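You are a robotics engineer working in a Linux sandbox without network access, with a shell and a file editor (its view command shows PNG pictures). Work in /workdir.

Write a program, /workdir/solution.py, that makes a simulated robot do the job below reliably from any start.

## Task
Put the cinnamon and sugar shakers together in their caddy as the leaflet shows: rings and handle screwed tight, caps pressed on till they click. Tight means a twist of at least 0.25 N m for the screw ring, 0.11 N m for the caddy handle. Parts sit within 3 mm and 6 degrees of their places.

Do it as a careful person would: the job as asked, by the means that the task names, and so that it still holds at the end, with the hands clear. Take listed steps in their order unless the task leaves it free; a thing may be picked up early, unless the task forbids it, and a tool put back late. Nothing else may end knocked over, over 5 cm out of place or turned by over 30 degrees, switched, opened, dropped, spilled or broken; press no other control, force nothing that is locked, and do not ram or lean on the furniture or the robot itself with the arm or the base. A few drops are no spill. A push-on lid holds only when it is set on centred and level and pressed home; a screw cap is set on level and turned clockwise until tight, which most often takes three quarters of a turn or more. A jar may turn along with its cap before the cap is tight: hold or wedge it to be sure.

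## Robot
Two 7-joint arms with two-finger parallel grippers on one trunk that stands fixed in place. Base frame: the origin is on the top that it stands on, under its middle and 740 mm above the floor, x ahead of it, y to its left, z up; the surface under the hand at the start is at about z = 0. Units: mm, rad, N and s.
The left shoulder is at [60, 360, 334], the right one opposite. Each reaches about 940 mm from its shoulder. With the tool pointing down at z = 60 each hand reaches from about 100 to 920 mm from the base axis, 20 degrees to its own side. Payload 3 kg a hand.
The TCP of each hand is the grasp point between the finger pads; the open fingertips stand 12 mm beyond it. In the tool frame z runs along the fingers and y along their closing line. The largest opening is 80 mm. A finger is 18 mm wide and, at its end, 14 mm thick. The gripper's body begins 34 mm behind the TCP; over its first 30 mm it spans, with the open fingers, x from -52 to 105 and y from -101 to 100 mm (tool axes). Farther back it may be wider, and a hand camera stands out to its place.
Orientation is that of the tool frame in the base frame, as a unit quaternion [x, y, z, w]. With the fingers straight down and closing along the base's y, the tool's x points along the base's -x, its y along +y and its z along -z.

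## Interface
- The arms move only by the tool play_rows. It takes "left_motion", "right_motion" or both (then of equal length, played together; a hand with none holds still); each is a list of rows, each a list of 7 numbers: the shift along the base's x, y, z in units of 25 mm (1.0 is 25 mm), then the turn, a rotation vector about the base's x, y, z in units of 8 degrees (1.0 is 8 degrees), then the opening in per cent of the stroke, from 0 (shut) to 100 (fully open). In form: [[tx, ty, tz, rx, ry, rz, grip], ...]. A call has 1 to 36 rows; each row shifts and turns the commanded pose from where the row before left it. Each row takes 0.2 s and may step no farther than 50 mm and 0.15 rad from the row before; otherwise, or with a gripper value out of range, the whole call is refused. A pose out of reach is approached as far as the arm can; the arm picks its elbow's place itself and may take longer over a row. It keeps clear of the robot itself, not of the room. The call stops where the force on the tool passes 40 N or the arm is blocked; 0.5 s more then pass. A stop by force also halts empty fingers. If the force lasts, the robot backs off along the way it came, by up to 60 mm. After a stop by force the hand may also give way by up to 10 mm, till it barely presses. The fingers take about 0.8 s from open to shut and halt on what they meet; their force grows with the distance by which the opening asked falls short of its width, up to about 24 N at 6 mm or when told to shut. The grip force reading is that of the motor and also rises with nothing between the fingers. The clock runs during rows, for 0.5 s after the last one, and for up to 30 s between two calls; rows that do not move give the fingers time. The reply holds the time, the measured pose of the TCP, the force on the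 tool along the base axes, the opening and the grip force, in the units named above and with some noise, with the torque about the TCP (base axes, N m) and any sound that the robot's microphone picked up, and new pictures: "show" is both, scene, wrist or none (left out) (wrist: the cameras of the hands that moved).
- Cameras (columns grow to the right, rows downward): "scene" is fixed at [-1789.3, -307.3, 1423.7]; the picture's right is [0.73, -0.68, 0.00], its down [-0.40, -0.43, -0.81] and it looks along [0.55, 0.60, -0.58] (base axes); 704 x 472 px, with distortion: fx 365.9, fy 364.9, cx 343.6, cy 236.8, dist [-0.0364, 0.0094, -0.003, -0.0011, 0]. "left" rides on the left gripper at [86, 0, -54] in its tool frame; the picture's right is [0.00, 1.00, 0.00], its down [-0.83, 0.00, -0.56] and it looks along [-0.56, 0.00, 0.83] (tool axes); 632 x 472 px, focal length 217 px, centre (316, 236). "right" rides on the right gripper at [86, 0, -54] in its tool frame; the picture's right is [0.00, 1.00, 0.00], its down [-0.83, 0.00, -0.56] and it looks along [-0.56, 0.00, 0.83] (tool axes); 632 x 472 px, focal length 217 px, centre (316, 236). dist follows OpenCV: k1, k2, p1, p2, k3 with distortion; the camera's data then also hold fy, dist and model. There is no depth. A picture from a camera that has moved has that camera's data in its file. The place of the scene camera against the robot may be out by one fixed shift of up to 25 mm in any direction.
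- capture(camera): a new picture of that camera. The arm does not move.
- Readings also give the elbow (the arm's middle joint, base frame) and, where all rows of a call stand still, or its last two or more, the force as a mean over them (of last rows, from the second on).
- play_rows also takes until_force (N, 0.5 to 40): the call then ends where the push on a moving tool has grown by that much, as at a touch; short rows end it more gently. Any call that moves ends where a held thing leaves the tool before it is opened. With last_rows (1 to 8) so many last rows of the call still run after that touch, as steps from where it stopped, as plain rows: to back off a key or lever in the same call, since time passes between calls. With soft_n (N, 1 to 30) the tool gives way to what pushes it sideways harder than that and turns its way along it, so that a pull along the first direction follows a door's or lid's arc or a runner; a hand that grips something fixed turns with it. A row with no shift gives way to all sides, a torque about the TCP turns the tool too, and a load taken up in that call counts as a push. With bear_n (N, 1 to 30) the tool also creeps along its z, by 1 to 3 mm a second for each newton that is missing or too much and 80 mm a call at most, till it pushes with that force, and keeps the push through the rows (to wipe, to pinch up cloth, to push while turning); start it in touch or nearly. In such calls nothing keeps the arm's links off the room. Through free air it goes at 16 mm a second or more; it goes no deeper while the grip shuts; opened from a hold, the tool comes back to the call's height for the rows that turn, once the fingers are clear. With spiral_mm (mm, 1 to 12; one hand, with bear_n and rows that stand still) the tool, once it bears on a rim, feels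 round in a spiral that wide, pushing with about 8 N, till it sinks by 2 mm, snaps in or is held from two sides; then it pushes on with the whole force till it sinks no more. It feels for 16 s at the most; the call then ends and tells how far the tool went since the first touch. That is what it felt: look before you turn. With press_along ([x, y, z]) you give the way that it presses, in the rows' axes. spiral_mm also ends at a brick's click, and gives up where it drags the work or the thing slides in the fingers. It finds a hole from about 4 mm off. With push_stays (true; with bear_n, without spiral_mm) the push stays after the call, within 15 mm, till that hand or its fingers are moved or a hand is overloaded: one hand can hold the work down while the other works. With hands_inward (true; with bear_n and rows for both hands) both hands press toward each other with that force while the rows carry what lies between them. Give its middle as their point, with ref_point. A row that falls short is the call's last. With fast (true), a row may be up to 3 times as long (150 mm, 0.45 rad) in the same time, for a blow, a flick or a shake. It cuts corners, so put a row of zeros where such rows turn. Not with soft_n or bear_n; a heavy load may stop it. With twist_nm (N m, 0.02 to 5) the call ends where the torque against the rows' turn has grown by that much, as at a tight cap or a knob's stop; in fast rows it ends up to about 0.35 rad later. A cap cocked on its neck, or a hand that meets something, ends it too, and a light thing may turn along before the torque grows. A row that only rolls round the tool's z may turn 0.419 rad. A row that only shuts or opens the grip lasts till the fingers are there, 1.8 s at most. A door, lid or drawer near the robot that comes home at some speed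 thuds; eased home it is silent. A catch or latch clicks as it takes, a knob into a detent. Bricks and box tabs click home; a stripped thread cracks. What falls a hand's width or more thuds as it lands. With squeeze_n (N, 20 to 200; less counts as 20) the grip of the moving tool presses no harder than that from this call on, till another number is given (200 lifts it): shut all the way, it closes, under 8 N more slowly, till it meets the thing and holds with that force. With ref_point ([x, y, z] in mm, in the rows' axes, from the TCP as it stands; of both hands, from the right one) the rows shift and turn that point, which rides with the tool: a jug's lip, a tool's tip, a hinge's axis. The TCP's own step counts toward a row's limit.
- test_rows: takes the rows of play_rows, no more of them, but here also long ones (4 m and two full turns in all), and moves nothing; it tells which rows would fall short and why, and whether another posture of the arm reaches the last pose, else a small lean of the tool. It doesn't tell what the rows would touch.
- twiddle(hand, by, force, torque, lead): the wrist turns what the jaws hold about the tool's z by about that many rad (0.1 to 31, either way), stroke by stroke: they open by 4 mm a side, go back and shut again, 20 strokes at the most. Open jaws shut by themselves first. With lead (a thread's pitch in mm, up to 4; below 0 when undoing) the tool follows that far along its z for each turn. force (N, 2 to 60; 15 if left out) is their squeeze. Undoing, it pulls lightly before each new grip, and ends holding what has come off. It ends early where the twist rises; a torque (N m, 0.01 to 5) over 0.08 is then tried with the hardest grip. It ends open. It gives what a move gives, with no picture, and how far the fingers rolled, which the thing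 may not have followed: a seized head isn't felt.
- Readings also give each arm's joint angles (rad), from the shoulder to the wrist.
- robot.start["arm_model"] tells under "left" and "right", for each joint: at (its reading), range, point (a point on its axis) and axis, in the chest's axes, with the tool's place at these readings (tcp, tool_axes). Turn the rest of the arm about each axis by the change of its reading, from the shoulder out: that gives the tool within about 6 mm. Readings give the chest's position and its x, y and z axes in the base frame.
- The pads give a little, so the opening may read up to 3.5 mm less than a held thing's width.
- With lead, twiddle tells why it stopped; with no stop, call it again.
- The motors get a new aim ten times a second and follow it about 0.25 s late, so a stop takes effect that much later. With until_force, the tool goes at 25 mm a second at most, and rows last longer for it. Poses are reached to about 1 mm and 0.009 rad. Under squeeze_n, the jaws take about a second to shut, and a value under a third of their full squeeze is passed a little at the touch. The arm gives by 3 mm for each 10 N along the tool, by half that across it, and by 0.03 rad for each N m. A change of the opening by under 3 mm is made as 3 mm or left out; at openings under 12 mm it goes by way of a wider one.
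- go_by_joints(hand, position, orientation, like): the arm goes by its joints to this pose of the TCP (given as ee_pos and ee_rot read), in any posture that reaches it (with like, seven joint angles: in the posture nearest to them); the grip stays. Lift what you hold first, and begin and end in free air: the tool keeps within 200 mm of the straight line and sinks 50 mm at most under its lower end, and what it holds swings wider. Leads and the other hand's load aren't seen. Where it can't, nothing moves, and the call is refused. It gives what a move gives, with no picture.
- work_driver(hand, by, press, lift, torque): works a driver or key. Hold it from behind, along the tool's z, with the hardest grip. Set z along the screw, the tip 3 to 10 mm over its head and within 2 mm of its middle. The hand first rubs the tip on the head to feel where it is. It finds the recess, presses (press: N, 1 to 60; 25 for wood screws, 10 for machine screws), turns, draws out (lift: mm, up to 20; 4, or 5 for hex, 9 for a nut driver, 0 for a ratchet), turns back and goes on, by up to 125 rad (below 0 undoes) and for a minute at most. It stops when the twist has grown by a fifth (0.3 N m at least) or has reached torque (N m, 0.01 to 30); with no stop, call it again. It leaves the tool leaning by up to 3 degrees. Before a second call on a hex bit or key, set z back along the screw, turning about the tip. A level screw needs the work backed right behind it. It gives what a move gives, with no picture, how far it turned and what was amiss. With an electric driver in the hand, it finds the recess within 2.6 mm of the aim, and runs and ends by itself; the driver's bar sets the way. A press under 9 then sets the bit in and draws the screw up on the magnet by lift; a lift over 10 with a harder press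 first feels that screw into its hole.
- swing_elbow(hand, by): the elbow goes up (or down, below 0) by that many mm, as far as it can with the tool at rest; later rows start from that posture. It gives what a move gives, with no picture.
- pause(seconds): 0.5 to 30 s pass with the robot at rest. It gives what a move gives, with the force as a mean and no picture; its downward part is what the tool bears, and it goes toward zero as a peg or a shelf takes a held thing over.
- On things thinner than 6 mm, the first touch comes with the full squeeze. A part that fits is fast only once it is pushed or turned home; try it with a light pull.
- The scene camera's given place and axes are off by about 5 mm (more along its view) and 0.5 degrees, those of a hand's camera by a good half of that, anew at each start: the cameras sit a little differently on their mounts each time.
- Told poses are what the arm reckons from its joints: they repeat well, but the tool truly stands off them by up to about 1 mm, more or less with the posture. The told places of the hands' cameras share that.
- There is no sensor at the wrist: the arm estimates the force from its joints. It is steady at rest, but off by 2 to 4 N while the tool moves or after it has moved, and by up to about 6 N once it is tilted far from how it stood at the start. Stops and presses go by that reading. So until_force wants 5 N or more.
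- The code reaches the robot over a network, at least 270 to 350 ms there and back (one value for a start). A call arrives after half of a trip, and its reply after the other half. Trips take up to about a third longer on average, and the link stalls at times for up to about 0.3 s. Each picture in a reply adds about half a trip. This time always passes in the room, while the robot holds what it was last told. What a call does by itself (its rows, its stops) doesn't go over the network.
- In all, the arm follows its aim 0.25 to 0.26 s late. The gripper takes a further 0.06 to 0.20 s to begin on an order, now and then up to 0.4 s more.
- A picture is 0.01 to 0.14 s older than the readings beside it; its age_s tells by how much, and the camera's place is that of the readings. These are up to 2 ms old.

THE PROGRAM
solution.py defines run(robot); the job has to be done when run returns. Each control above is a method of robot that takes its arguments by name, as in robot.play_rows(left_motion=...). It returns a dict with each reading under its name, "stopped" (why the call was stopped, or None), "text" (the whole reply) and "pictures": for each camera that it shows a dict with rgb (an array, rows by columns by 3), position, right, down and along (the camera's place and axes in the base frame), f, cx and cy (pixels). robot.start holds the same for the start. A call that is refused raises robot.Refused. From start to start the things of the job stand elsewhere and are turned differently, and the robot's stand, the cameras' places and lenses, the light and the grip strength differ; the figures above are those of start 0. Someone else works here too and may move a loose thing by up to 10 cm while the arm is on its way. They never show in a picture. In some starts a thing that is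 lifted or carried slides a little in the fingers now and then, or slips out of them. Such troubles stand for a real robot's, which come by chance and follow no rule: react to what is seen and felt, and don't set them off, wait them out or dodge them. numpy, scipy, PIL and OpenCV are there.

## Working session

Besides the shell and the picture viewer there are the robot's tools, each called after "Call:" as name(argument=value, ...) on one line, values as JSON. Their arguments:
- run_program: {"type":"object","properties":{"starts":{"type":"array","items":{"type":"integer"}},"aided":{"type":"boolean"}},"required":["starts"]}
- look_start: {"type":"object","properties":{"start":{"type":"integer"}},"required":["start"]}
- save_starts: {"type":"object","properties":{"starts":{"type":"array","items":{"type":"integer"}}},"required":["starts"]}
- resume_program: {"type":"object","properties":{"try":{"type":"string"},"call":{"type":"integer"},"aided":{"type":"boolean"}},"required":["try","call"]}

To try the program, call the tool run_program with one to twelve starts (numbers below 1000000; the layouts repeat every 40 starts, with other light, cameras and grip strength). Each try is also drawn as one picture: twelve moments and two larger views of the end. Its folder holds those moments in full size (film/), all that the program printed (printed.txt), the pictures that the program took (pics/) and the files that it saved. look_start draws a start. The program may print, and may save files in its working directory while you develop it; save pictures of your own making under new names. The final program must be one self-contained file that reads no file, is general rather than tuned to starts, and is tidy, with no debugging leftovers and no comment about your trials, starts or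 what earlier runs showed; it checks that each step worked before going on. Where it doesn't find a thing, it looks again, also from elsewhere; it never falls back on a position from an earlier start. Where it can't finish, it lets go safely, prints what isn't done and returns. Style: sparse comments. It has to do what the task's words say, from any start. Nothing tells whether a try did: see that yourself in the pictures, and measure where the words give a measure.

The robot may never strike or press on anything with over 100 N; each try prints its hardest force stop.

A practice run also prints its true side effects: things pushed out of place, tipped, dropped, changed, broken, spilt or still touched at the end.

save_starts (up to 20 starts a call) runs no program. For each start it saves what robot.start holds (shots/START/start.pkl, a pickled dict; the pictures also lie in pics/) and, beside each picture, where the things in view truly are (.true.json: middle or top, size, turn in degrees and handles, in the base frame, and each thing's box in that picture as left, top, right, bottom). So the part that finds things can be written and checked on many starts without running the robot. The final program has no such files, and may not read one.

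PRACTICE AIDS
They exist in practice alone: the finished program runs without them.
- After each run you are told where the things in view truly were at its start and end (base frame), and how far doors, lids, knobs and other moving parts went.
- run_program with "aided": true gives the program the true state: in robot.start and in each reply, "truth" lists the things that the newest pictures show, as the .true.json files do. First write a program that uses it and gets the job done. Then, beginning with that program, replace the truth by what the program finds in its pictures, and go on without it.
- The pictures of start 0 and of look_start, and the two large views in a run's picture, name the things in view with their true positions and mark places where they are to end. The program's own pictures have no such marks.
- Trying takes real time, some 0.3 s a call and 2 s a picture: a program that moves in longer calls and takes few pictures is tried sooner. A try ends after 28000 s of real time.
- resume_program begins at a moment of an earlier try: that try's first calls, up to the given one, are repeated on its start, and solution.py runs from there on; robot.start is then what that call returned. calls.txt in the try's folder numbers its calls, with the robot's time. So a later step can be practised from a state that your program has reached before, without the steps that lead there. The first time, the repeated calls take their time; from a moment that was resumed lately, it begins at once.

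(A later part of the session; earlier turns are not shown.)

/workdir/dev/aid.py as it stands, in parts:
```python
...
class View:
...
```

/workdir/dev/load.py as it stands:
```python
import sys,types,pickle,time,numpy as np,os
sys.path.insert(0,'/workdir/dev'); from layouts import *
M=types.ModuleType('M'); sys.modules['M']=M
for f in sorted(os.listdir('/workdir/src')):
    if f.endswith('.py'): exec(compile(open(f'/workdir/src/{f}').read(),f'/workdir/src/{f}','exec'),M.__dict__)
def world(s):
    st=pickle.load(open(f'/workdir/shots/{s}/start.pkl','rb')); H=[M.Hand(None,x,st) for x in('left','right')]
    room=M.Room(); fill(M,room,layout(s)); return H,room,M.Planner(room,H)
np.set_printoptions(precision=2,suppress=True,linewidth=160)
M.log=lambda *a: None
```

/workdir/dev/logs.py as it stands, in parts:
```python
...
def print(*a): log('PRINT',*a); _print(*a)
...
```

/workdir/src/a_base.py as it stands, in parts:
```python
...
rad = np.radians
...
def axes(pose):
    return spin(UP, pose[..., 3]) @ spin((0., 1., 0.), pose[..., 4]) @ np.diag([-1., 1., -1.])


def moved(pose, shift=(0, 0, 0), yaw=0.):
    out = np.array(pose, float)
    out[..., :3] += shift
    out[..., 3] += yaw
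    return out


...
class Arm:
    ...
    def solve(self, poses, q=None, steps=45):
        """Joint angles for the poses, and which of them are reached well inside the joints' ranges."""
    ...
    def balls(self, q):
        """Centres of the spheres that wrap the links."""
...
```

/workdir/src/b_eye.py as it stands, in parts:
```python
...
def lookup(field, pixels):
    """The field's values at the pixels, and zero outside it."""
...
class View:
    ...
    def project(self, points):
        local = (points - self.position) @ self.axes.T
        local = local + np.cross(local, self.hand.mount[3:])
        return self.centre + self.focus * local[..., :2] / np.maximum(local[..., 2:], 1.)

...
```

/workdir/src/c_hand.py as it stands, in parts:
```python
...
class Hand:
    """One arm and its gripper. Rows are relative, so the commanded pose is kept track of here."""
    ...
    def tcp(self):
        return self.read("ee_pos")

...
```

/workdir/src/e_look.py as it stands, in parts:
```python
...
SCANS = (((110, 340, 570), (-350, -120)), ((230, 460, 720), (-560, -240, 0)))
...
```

```bash
cd /workdir/dev && cat > t36.py <<'EOF'
from vis import *
def find_wall(views):
    points=np.mgrid[560:900:2., -700:620:12., 0:1].T[0]; steps=0
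    for v in views:
        px=v.project(points); b=np.where(M.lookup(v.clear,px),M.lookup(v.image,px).mean(2),np.nan)
        steps=steps+np.nansum(np.clip(b[:,:-4]-b[:,4:],-1,1),0)
    return steps.max(),points[0,2+steps.argmax(),0],np.sort(np.where(abs(np.arange(len(steps))-steps.argmax())>6,steps,0))[-1]
for s in range(40):
    st=pickle.load(open(f'/workdir/shots/{s}/start.pkl','rb')); H=[M.Hand(None,x,st) for x in('left','right')]
    V=[M.View(st['pictures'][h.side],h) for h in H]
    print(s,np.round(find_wall(V)),[h.tcp.round() for h in H],[(h.arm.balls(h.q[None])[0][:,0]+M.Arm.RADII).max().round() for h in H])
for h,ys in zip(H,M.SCANS[0]):
  for y in ys:
    for x, z, tilt in ((390, 380, 24), (230, 350, 34)):
        pose = np.array([x, y, z, 0, M.rad(tilt)]); pose=M.moved(pose, -M.axes(pose) @ M.CAMERA)
        q,ok=h.arm.solve(pose[None]); print(h.side,pose,ok,(h.arm.balls(q)[0][:,0]+M.Arm.RADII).round()[4:])
EOF
python3 t36.py
```

```text
0 [ 77. 734.   9.] [array([535., 162., 328.]), array([ 525., -361.,  343.])] [np.float64(591.0), np.float64(581.0)]
1 [ 65. 736.  14.] [array([396., 570., 314.]), array([558.,  48., 320.])] [np.float64(451.0), np.float64(614.0)]
2 [ 67. 728.  12.] [array([539., 174., 302.]), array([ 504., -271.,  337.])] [np.float64(596.0), np.float64(560.0)]
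3 [ 98. 732.  14.] [array([588., 115., 273.]), array([ 444., -312.,  321.])] [np.float64(644.0), np.float64(500.0)]
4 [ 76. 730.  11.] [array([517., 192., 263.]), array([ 612., -312.,  292.])] [np.float64(573.0), np.float64(668.0)]
5 [ 68. 736.  27.] [array([633., 278., 322.]), array([ 529., -156.,  274.])] [np.float64(689.0), np.float64(585.0)]
6 [ 68. 730.  10.] [array([554.,  82., 330.]), array([ 497., -368.,  281.])] [np.float64(609.0), np.float64(553.0)]
7 [ 60. 728.  13.] [array([459., 301., 323.]), array([ 644., -163.,  274.])] [np.float64(515.0), np.float64(699.0)]
8 [ 64. 728.  10.] [array([558.,  50., 267.]), array([ 503., -400.,  261.])] [np.float64(613.0), np.float64(559.0)]
9 [ 89. 732.  36.] [array([555., 317., 339.]), array([ 601., -295.,  334.])] [np.float64(611.0), np.float64(658.0)]
10 [ 63. 630.  24.] [array([474., 343., 348.]), array([485.,   1., 340.])] [np.float64(529.0), np.float64(541.0)]
11 [ 63. 732.   7.] [array([192., 758., 284.]), array([484.,  30., 320.])] [np.float64(278.0), np.float64(540.0)]
12 [ 55. 682.  10.] [array([552., -92., 285.]), array([ 402., -549.,  330.])] [np.float64(608.0), np.float64(458.0)]
13 [ 80. 732.   6.] [array([643., 240., 262.]), array([ 517., -272.,  276.])] [np.float64(699.0), np.float64(573.0)]
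14 [ 78. 734.  13.] [array([539., 343., 270.]), array([ 597., -162.,  317.])] [np.float64(595.0), np.float64(653.0)]
15 [ 78. 732.  43.] [array([653., 181., 349.]), array([ 593., -334.,  303.])] [np.float64(709.0), np.float64(649.0)]
16 [ 43. 734.  16.] [array([ 549., -110.,  282.]), array([ 400., -439.,  265.])] [np.float64(605.0), np.float64(457.0)]
17 [ 82. 682.  22.] [array([590., 254., 348.]), array([ 503., -268.,  293.])] [np.float64(647.0), np.float64(559.0)]
18 [103. 732.  12.] [array([622., 309., 341.]), array([ 577., -150.,  304.])] [np.float64(678.0), np.float64(633.0)]
19 [ 80. 728.   8.] [array([490., 233., 306.]), array([ 518., -304.,  348.])] [np.float64(545.0), np.float64(574.0)]
20 [ 96. 730.   8.] [array([473., 201., 348.]), array([ 573., -360.,  240.])] [np.float64(529.0), np.float64(630.0)]
21 [ 67. 682.  13.] [array([581., 337., 260.]), array([ 504., -179.,  304.])] [np.float64(637.0), np.float64(560.0)]
22 [ 80. 678.  29.] [array([608.,  70., 319.]), array([ 526., -393.,  274.])] [np.float64(663.0), np.float64(583.0)]
23 [ 33. 738.  20.] [array([632., -51., 278.]), array([ 448., -520.,  353.])] [np.float64(689.0), np.float64(504.0)]
24 [ 48. 728.  17.] [array([535., 305., 350.]), array([ 680., -130.,  273.])] [np.float64(591.0), np.float64(736.0)]
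25 [ 93. 730.  28.] [array([513., 415., 264.]), array([610., -86., 317.])] [np.float64(569.0), np.float64(666.0)]
26 [ 46. 734.   9.] [array([426., 467., 273.]), array([529.,  94., 283.])] [np.float64(482.0), np.float64(594.0)]
27 [ 74. 682.  15.] [array([502., 372., 305.]), array([576., -41., 282.])] [np.float64(558.0), np.float64(632.0)]
28 [ 68. 732.  11.] [array([552., -92., 302.]), array([ 400., -488.,  302.])] [np.float64(608.0), np.float64(456.0)]
29 [ 26. 736.  16.] [array([634., -61., 299.]), array([ 381., -448.,  306.])] [np.float64(690.0), np.float64(437.0)]
30 [ 52. 734.  23.] [array([561., 316., 326.]), array([ 657., -178.,  317.])] [np.float64(617.0), np.float64(713.0)]
31 [ 76. 732.   8.] [array([ 69., 780., 338.]), array([548.,  72., 269.])] [np.float64(184.0), np.float64(604.0)]
32 [ 74. 732.  11.] [array([627., 218., 294.]), array([ 506., -240.,  270.])] [np.float64(683.0), np.float64(562.0)]
33 [ 69. 680.  18.] [array([524., 122., 324.]), array([ 491., -314.,  334.])] [np.float64(580.0), np.float64(547.0)]
34 [ 95. 730.  17.] [array([567., 325., 270.]), array([ 606., -278.,  341.])] [np.float64(624.0), np.float64(662.0)]
35 [ 82. 732.  11.] [array([581., 251., 312.]), array([ 517., -298.,  268.])] [np.float64(637.0), np.float64(573.0)]
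36 [ 71. 732.  15.] [array([641., 177., 304.]), array([ 495., -311.,  258.])] [np.float64(697.0), np.float64(551.0)]
37 [ 76. 732.  16.] [array([560., 146., 319.]), array([ 616., -330.,  308.])] [np.float64(616.0), np.float64(672.0)]
38 [ 78. 734.  10.] [array([544., 132., 301.]), array([ 509., -439.,  248.])] [np.float64(600.0), np.float64(564.0)]
39 [ 74. 734.  10.] [array([534., 408., 291.]), array([568., -96., 271.])] [np.float64(590.0), np.float64(624.0)]
left [446.6  110.   295.69   0.     0.42] [ True] [204. 275. 355. 434. 538. 493. 515. 587. 558.]
left [271.1  110.   257.14   0.     0.59] [ True] [125. 183. 248. 314. 405. 357. 381. 443. 405.]
left [446.6  340.   295.69   0.     0.42] [ True] [156. 237. 327. 417. 510. 506. 508. 587. 558.]
left [271.1  340.   257.14   0.     0.59] [ True] [ 31. 110. 197. 283. 374. 370. 372. 443. 405.]
left [446.6  570.   295.69   0.     0.42] [ True] [192. 266. 348. 430. 494. 533. 514. 587. 558.]
left [271.1  570.   257.14   0.     0.59] [ True] [105. 167. 237. 307. 358. 401. 379. 443. 405.]
right [ 446.6  -350.    295.69    0.      0.42] [ True] [155. 237. 327. 417. 507. 509. 508. 587. 558.]
right [ 271.1  -350.    257.14    0.      0.59] [ True] [ 30. 109. 196. 283. 371. 373. 372. 443. 405.]
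right [ 446.6  -120.    295.69    0.      0.42] [ True] [201. 273. 353. 433. 493. 537. 515. 587. 558.]
right [ 271.1  -120.    257.14    0.      0.59] [ True] [120. 179. 245. 312. 357. 404. 381. 443. 405.]
```

```bash
cd /workdir && cat dev/lg.sh; grep -n "TIGHTEN" runs/045_start182/log.txt | head; awk '/TIGHTEN/{c++} c>=2' runs/045_start182/log.txt | head -40 | cut -c1-220; for s in 166 175 177 170; do echo == $s; awk '/BRING handle/{c++} c>=1' runs/045_start$s/log.txt | grep -v "pinpoint?" | head -28 | cut -c1-200; done
```

```text
#!/bin/bash
# lg.sh RUN from to : compact log
awk -v a=${2:-0} -v b=${3:-9999} '{n=substr($1,2)+0} n>=a && n<=b' /workdir/runs/$1/log.txt | sed -e 's/stopped in row \([0-9]*\) ([a-z]* hand): the /r\1 /' -e 's/; the commanded.*\[/ [/' -e 's/force on the tool changed by as much as was asked/touch/' -e 's/  */ /g' | cut -c1-${4:-170}
216:[287] TIGHTEN first ring
281:[351] TIGHTEN first ring
301:[396] TIGHTEN first ring
[351] TIGHTEN first ring
[351] TAKE_STANCE left:[504. 331.  60.] y63 t83  
[360]    play_rows left [504.6, 331.0, 116.4] [2.1, -0.4, 0.2] stopped in row 5 (left hand): the force on the tool changed by as much as was asked; the commanded pose now li []
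[361]    play_rows left [504.6, 331.0, 116.8] [0.7, 1.3, 1.4] stopped in row 2 (left hand): the force on the tool changed by as much as was asked; the commanded pose now li []
[362] TAKE_STANCE left:[504. 331.  60.] y63 t83  
[367]    play_rows left [504.8, 331.2, 116.2] [0.3, -0.8, 1.8] stopped in row 5 (left hand): the force on the tool changed by as much as was asked; the commanded pose now li []
[368]    play_rows left [504.7, 331.2, 116.1] [-0.6, -0.3, 1.2] stopped in row 3 (left hand): the force on the tool changed by as much as was asked; the commanded pose now li []
[369] TAKE_STANCE left:[504. 332.  60.] y71 t83  
[374]    play_rows left [504.3, 330.8, 115.9] [1.6, 0.8, 1.2] stopped in row 5 (left hand): the force on the tool changed by as much as was asked; the commanded pose now li []
[375]    play_rows left [504.4, 330.9, 115.8] [1.8, 0.7, 1.4] stopped in row 3 (left hand): the force on the tool changed by as much as was asked; the commanded pose now li []
[376] TAKE_STANCE left:[504. 331.  60.] y63 t76  
[381]    play_rows left [503.9, 331.6, 117.4] [2.8, 0.2, 1.7] stopped in row 5 (left hand): the force on the tool changed by as much as was asked; the commanded pose now li []
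[382]    play_rows left [503.9, 331.6, 117.5] [0.3, 0.6, 2.3] stopped in row 3 (left hand): the force on the tool changed by as much as was asked; the commanded pose now li []
[383] TAKE_STANCE left:[504. 332.  60.] y71 t76  
[388]    play_rows left [503.2, 331.8, 116.4] [2.5, -0.5, 2.0] stopped in row 5 (left hand): the force on the tool changed by as much as was asked; the commanded pose now li []
[389]    play_rows left [503.7, 331.8, 116.4] [0.4, -0.5, 2.4] stopped in row 3 (left hand): the force on the tool changed by as much as was asked; the commanded pose now li []
[390] TAKE_STANCE left:[505. 331.  60.] y56 t76  
[394]    play_rows left [493.0, 331.0, 157.4] [1.9, -3.0, 0.1] stopped in row 7 (left hand): the arm was blocked; the commanded pose is now the measured one []
[394] PRINT Trying again: the left hand did not arrive: stopped in row 7 (left hand): the arm was blocked; the commanded pose is now the measured one
[394] RECOVER
[396] TIGHTEN first ring
[396] TAKE_STANCE left:[504. 331.  60.] y63 t83  
[401]    play_rows left [504.8, 331.6, 116.3] [1.6, 0.5, 1.1] stopped in row 5 (left hand): the force on the tool changed by as much as was asked; the commanded pose now li []
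[402]    play_rows left [504.8, 331.4, 116.4] [-0.2, -0.1, 2.9] stopped in row 3 (left hand): the force on the tool changed by as much as was asked; the commanded pose now li []
[403] TAKE_STANCE left:[504. 331.  60.] y63 t83  
[408]    play_rows left [505.0, 330.8, 116.2] [-0.6, -1.0, 2.0] stopped in row 5 (left hand): the force on the tool changed by as much as was asked; the commanded pose now li []
[409]    play_rows left [505.0, 330.7, 116.4] [0.1, -0.9, 2.7] stopped in row 3 (left hand): the force on the tool changed by as much as was asked; the commanded pose now li []
[410] TAKE_STANCE left:[504. 332.  60.] y71 t83  
[415]    play_rows left [503.6, 331.7, 115.8] [1.2, -0.3, 0.6] stopped in row 5 (left hand): the force on the tool changed by as much as was asked; the commanded pose now li []
[416]    play_rows left [503.6, 331.7, 115.8] [0.2, 1.5, 1.6] stopped in row 3 (left hand): the force on the tool changed by as much as was asked; the commanded pose now li []
[417] TAKE_STANCE left:[504. 331.  60.] y63 t76  
[422]    play_rows left [504.7, 331.8, 117.4] [0.7, -0.3, 1.4] stopped in row 5 (left hand): the force on the tool changed by as much as was asked; the commanded pose now li []
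[423]    play_rows left [504.8, 331.8, 117.5] [0.4, -0.5, 1.4] stopped in row 3 (left hand): the force on the tool changed by as much as was asked; the commanded pose now li []
[424] TAKE_STANCE left:[504. 332.  60.] y71 t76  
[429]    play_rows left [503.8, 330.8, 116.2] [1.8, -0.1, 0.9] stopped in row 5 (left hand): the force on the tool changed by as much as was asked; the commanded pose now li []
[430]    play_rows left [504.2, 330.8, 116.1] [0.1, -0.5, 2.0] stopped in row 3 (left hand): the force on the tool changed by as much as was asked; the commanded pose now li []
[431] TAKE_STANCE left:[505. 331.  60.] y56 t76  
[435]    play_rows left [492.5, 334.7, 144.4] [1.3, 0.0, -0.8] stopped in row 7 (left hand): the arm was blocked (forearm on something outside); the commanded pose is now th []
[435] PRINT Not finished: the left hand did not arrive: stopped in row 7 (left hand): the arm was blocked (forearm on something outside); the commanded pose is now the measured one
[435] RECOVER
== 166
[405] BRING handle handle
[405] TAKE_STANCE right:[373. 334. 117.] y246 t0  
[410] GRASP handle right:[373. 334. 117.] y246 t0
[411] pinpoint handle 0.76 [372.31 334.41   5.  ]
[411] true handle [373. 334.   5.] err [-0.7  0.4  0. ] tilt 0 dyaw 0
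[414] DELIVER handle right:[380. -39. 142.] y210 t0 handle 
[417] load handle 0.63 [-0.01 -0.49]
[417] pinpoint caddy 0.64 [378.2  -39.46  -0.  ]
[417] true handle [345. -59. 144.] err [-0.1 -0.2 -1.2] tilt 0 dyaw 0
[419] SLIP_OVER_STUD  handle  
[420] touch [-0.17 -0.19  1.5 ]
[423] pinpoint handle 0.13 [369.25 -48.35  30.  ]
[423] FOLLOW  caddy 
[423] pinpoint caddy 0.54 [378.13 -40.26  -0.  ]
[423] pinpoint handle 0.14 [369.22 -46.17  30.  ]
[423] OFF handle [347. -26.  -2.] err [ 31.1 -14.3  32. ] tilt 106 dyaw 0
[423] OVERLOOK [378.13 -40.26 101.5 ]
[423] TAKE_STANCE left:[378. -40. 205.] y-37 t0  
[431] pinpoint handle 0.24 [372.14 -35.88  30.  ]
[431] FOLLOW  caddy [378.13 -40.26 101.5 ]
[431] pinpoint caddy 0.56 [378.28 -39.79  -0.  ]
[431] pinpoint handle 0.25 [372.16 -35.8   30.  ]
[431] FOLLOW  handle [378.13 -40.26 101.5 ] 
[431] seek [245.19  30.66  23.12] [330.  76.] 0.41 85
[431] seek [254.12  24.59  23.12] [519.  76.] 0.16 34
[431] seek [326.2  -19.13  23.12] [330.  76.] 0.39 39
[431] seek [324.94 -18.03  23.12] [509.  76.] 0.22 97
[431] seek [285.68   4.33  23.12] [150.  76.] 0.34 47
== 175
[365] BRING handle handle
[365] TAKE_STANCE right:[282. 201. 117.] y113 t0  
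[373] GRASP handle right:[282. 201. 117.] y113 t0
[374] pinpoint handle 0.81 [282.06 201.32   5.  ]
[374] true handle [283. 201.   5.] err [-0.9  0.3  0. ] tilt 0 dyaw 0
[377] DELIVER handle right:[ 280. -101.  142.] y95 t0 handle 
[380] load handle 0.57 [-0.02 -0.55]
[380] pinpoint caddy 0.75 [ 277.84 -101.72    0.  ]
[380] true handle [278. -61. 143.] err [-0.6 -0.4 -1.1] tilt 0 dyaw 0
[382] SLIP_OVER_STUD  handle  
[383] touch [ 0.27 -0.03  1.1 ]
[386] pinpoint handle 0.36 [ 283.84 -107.57   30.  ]
[386] FOLLOW  caddy 
[386] pinpoint caddy 0.59 [ 277.81 -102.13    0.  ]
[386] pinpoint handle 0.36 [ 284.69 -106.79   30.  ]
[386] OFF handle [ 311. -113.    1.] err [-33.2  10.9  29. ] tilt 81 dyaw 0
[386] OVERLOOK [ 277.81 -102.13  101.5 ]
[386] TAKE_STANCE left:[ 278. -102.  205.] y-80 t0  
[394] pinpoint handle 0.27 [268.46 -95.97  30.  ]
[394] FOLLOW  caddy [ 277.81 -102.13  101.5 ]
[394] pinpoint caddy 0.55 [ 277.79 -102.22    0.  ]
[394] pinpoint handle 0.26 [268.49 -96.39  30.  ]
[394] FOLLOW  handle [ 277.81 -102.13  101.5 ] 
[394] seek [ 323.78 -119.59   23.12] [174.  76.] 0.66 35
[394] seek [ 325.44 -113.61   23.12] [346.  76.] 0.17 100
[394] seek [ 323.8  -115.13   23.12] [170.  76.] 0.58 34
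[394] seek [ 325.38 -113.18   23.12] [346.  76.] 0.17 100
[394] seek [ 327.55 -123.6    23.12] [28. 76.] 0.24 110
== 177
[409] BRING handle handle
[409] TAKE_STANCE left:[207. 375. 114.] y6 t45  
[416] GRASP handle left:[207. 375. 114.] y6 t45
[417] pinpoint handle 0.77 [207.55 374.92   5.  ]
[417] true handle [207. 375.   5.] err [ 0.6 -0.1  0. ] tilt 0 dyaw 0
[420] DELIVER handle left:[340.  59. 139.] y-77 t45 handle 
[423] load handle 0.61 [0.53 0.01]
[423] pinpoint caddy 0.7 [339.38  56.99   0.  ]
[423] true handle [350.  20. 143.] err [ 0.4 -0.5 -0.5] tilt 1 dyaw 0
[425] SLIP_OVER_STUD  handle  
[426] touch [-0.48 -0.36  0.7 ]
[429] pinpoint handle 0.2 [345.41  65.94  30.  ]
[429] FOLLOW  caddy 
[429] pinpoint caddy 0.59 [339.65  57.51   0.  ]
[429] pinpoint handle 0.19 [343.86  66.46  30.  ]
[429] OFF handle [321.  78.   5.] err [ 18.6 -20.5  25. ] tilt 83 dyaw 0
[429] OVERLOOK [339.65  57.51 101.5 ]
[429] TAKE_STANCE right:[340.  58. 205.] y71 t0  
[437] pinpoint handle 0.4 [333.18  50.09  30.  ]
[437] FOLLOW  caddy [339.65  57.51 101.5 ]
[437] pinpoint caddy 0.59 [339.68  57.56   0.  ]
[437] pinpoint handle 0.4 [333.17  50.11  30.  ]
[437] FOLLOW  handle [339.65  57.51 101.5 ] 
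[437] seek [434.95  50.64  23.12] [171.  76.] 0.56 41
[437] seek [429.45  49.05  23.12] [351.  76.] 0.11 20
[437] seek [434.55  48.3   23.12] [169.  76.] 0.58 41
[437] seek [442.2   33.33  23.12] [343.  76.] 0.1 19
[437] seek [345.2   78.91  23.12] [-14.  76.] 0.39 94
== 170
[421] BRING handle handle
[421] TAKE_STANCE left:[192. 275. 114.] y-33 t45  
[426] GRASP handle left:[192. 275. 114.] y-33 t45
[427] pinpoint handle 0.79 [192.56 274.27   5.  ]
[427] true handle [193. 274.   5.] err [-0.4  0.3  0. ] tilt 0 dyaw 0
[430] DELIVER handle left:[259. -62. 138.] y10 t45 handle 
[433] load handle 0.15 [ 0.52 -8.49]
[433] pinpoint caddy 0.73 [259.12 -62.69   0.  ]
[433] true handle [297. -55. 144.] err [ 0.6 -0.2 -0.7] tilt 1 dyaw 0
[435] SLIP_OVER_STUD  handle  
[436]    play_rows left [260.4, -62.9, 145.7] [1.6, -2.3, 2.9] stopped in row 7 (left hand): the force on the tool changed by as much as was asked; the commanded pose now li []
[436] touch [ 1.26 -0.21  4.2 ]
[437]    play_rows left [260.3, -62.8, 145.7] [1.5, -2.1, 3.2] stopped in row 3 (left hand): the force on the tool changed by as much as was asked; the commanded pose now li []
[437] touch [ 1.16 -0.11  4.2 ]
[439] touch [ 0.06 -0.21 -0.2 ]
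[442] pinpoint handle 0.65 [259.08 -63.49  30.  ]
[442] true handle [259. -64.  30.] err [0.1 0.5 0. ] tilt 0 dyaw 0
[442] SCREW_HANDLE handle
[442] TAKE_STANCE left:[259. -63. 161.] y-110 t0  
[447] pinpoint handle 0.77 [258.98 -63.21  30.  ]
[447] true handle [259. -64.  30.] err [-0.   0.8  0. ] tilt 0 dyaw 0
[450] twiddle [258.5 -64.  156.7] [ 0.48  0.09  0.64  2.5  -0.08  0.57 -3.19] 43.7 ['fingers rolled: 18.151', 'strokes: 7']
[451]    twiddle left [257.9, -64.0, 155.1] [0.9, 2.2, 1.4] the twist at the wrist rose to the torque asked for []
[451] twiddle [257.9 -64.  155.1] [ 0.32  0.1   0.8   2.51 -0.12  0.56 -0.78] 43.5 ['fingers rolled: 6.999', 'strokes: 5', 'stopped: the twist at the wrist rose to the torque asked for']
[455] more 0.07 [-2.5  7.2 15.9]
[456] more 0.27 [-5.9  3.9 17. ]
[457] more 0.5 [-4.5  3.  15.4]
[458] released 0.75
```

```bash
cd /workdir && for s in 045_start172 045_start174 045_start176 045_start183 042_start130 042_start131 042_start132 042_start133 042_start136 042_start137 042_start138 042_start139 042_start140 043_start130; do echo == $s; awk '/BRING handle/{c++} /SCREW_HANDLE/{exit} c>=1' runs/$s/log.txt | grep -E "DELIVER|touch|true handle|load|OFF" | cut -c1-90 | tr '\n' ';' | sed 's/  */ /g' | cut -c1-900; echo; done
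```

```text
== 045_start172
[401] true handle [252. 198. 5.] err [ 0.5 -0.4 0. ] tilt 0 dyaw 0;[404] DELIVER handle right:[380. -99. 142.] y69 t0 handle ;[407] load handle 0.56 [-0.02 -0.06];[407] true handle [393. -60. 142.] err [ 0.2 -0.7 0.3] tilt 0 dyaw 0;[410] touch [0.39 0.6 4.9 ];[411] touch [-0.01 0.4 4.9 ];[413] touch [0.69 0.2 5.3 ];[415] touch [-0.16 0.15 5.6 ];[417] touch [0.24 0.25 5.4 ];[419] touch [-0.41 -0.4 5.7 ];[421] touch [0.14 0.45 5.3 ];[423] touch [ 0.34 -0.75 5.4 ];[425] touch [-0.71 -0.2 -0.4 ];[428] true handle [ 378. -101. 30.] err [-0.4 -0.2 0. ] tilt 0 dyaw 0;

== 045_start174
[438] true handle [321. 355. 5.] err [2. 0.2 0. ] tilt 0 dyaw 0;[441] DELIVER handle right:[266. 1. 142.] y45 t30 handle ;[444] load handle 0.25 [0.01 0.5 ];[444] true handle [295. 31. 143.] err [-0.8 -0.4 -0.4] tilt 3 dyaw 0;[447] touch [-0.53 0.05 3.9 ];[448] touch [-0.23 0.15 3.9 ];[450] touch [-0.13 -0.55 5.7 ];[452] touch [-0.48 0.3 5.5 ];[454] touch [1.02 0.5 5.6 ];[456] touch [-0.33 -0.65 5.7 ];[458] touch [-0.28 0.1 5.7 ];[460] touch [0.12 0.2 5.6 ];[462] touch [-0.03 0.05 -0.1 ];[465] true handle [267. 1. 30.] err [-0.1 0.9 0. ] tilt 0 dyaw 0;

== 045_start176
[549] true handle [316. 218. 5.] err [0.1 0.3 0. ] tilt 0 dyaw 0;[552] DELIVER handle right:[ 360. -199. 142.] y103 t0 handle ;[555] load handle 0.49 [ 0.02 -0.93];[555] true handle [ 350. -158. 143.] err [-0.2 0.4 -0.5] tilt 0 dyaw 0;[558] touch [ 0.05 -0.05 1.2 ];[561] true handle [ 360. -198. 30.] err [-0.8 -0.5 0. ] tilt 0 dyaw 0;

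== 045_start183
[408] true handle [362. 142. 5.] err [1. 0.6 0. ] tilt 0 dyaw 0;[411] DELIVER handle left:[300. -80. 142.] y-31 t0 handle ;[414] load handle 0.61 [-0.01 0.47];[414] true handle [ 334. -100. 143.] err [ 0.2 -0.2 0.7] tilt 0 dyaw 0;[417] touch [-0.8 -0.48 -1.33];[420] true handle [300. -79. 30.] err [ 0.3 -1. 0. ] tilt 0 dyaw 0;

== 042_start130

== 042_start131
[391] true handle [165. 594. 5.] err [-0.5 -0.5 0. ] tilt 0 dyaw 0;[394] DELIVER handle left:[339. 121. 142.] y-40 t30 handle ;[398] load handle 0.33 [-0. 0.];[398] true handle [370. 94. 142.] err [-0.4 1.4 0.5] tilt 3 dyaw 0;[401] touch [0.21 0.06 7.3 ];[402] touch [ 0.41 -0.14 7.3 ];[404] touch [-0.59 -0.04 8. ];[406] touch [-0.04 -0.09 7.9 ];[408] touch [0.26 0.41 8.2 ];[410] touch [0.41 0.16 8. ];[412] touch [-0.34 -0.09 8. ];[414] touch [-0.44 1.51 -0.1 ];[417] true handle [340. 120. 30.] err [0.8 0.6 0. ] tilt 0 dyaw 0;

== 042_start132

== 042_start133
[390] true handle [322. 150. 5.] err [ 0.5 -0.2 0. ] tilt 0 dyaw 0;[393] DELIVER handle right:[380. -80. 142.] y11 t0 handle ;[396] load handle 0.66 [-0.01 -0.03];[396] true handle [420. -72. 143.] err [-0.2 -0.8 -0.1] tilt 0 dyaw 0;[399] touch [-0.44 -0.52 0.1 ];[402] true handle [379. -80. 30.] err [ 0.3 -0.4 0. ] tilt 0 dyaw 0;

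== 042_start136

== 042_start137

== 042_start138
[415] true handle [344. 298. 5.] err [0.9 0.3 0. ] tilt 0 dyaw 0;[418] DELIVER handle right:[ 420. -220. 142.] y-9 t0 handle ;[422] load handle 0.59 [0.01 1.06];[422] true handle [ 459. -226. 144.] err [ 0.6 -0.1 0.7] tilt 0 dyaw 0;[425] touch [ 1.34 -0.08 8.76];[426] touch [1.24 0.12 8.66];[428] touch [0.34 0.12 8. ];[430] touch [-0.91 -0.13 0.3 ];[433] true handle [ 417. -221. 30.] err [ 1.1 -0.3 0. ] tilt 0 dyaw 0;

== 042_start139
[401] true handle [287. 247. 5.] err [-1.5 -0.4 0. ] tilt 0 dyaw 0;[404] DELIVER handle right:[294. -18. 142.] y146 t0 handle ;[407] load handle 0.54 [-0.02 0.45];[407] true handle [261. 5. 144.] err [-0.7 0.1 -0.5] tilt 0 dyaw 0;[410] touch [0.13 0.45 7.85];[411] touch [0.23 0.65 7.85];[413] touch [0.13 0.15 7.9 ];[415] touch [-0.82 0.2 0. ];[418] true handle [293. -18. 30.] err [-0.3 0.4 0. ] tilt 0 dyaw 0;

== 042_start140
[431] OFF caddy [359. 20. 0.] err [3.8 0.4 0. ] tilt 0 dyaw -1;[431] true handle [284. 278. 5.] err [-0.1 0.9 0. ] tilt 0 dyaw 0;[434] DELIVER handle right:[363. 19. 142.] y-9 t15 handle ;[437] load handle 0.64 [0.02 0.53];[437] true handle [402. 14. 143.] err [0.3 0.3 0.8] tilt 0 dyaw 0;[440] touch [0.91 0.36 8.53];[441] touch [0.71 0.16 8.43];[443] touch [-0.49 0.16 8.2 ];[445] touch [ 0.76 -0.39 8. ];[447] touch [-0.64 0.41 8. ];[449] touch [0.21 0.16 7.9 ];[451] touch [0.16 0.22 7.7 ];[453] touch [-0.54 -0.58 7.9 ];[455] touch [0.21 0.26 7.6 ];[457] touch [-0.4 -0.34 7.8 ];[459] touch [0.21 0.36 7.7 ];[461] touch [-0.39 -0.34 7.9 ];[463] touch [1.01 0.26 7.5 ];[465] touch [-1.38 -0.14 -0.2 ];[468] true handle [359. 20. 30.] err [0.6 0. 0. ] tilt 0 dyaw 0;[474] true handle [359. 20. 30.] err [0.9 0.8 0. ] tilt 0 dyaw 0;[477] DELIVER handle right:[363. 19. 142.] y36 t0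 handle ;[480] lo

== 043_start130
```

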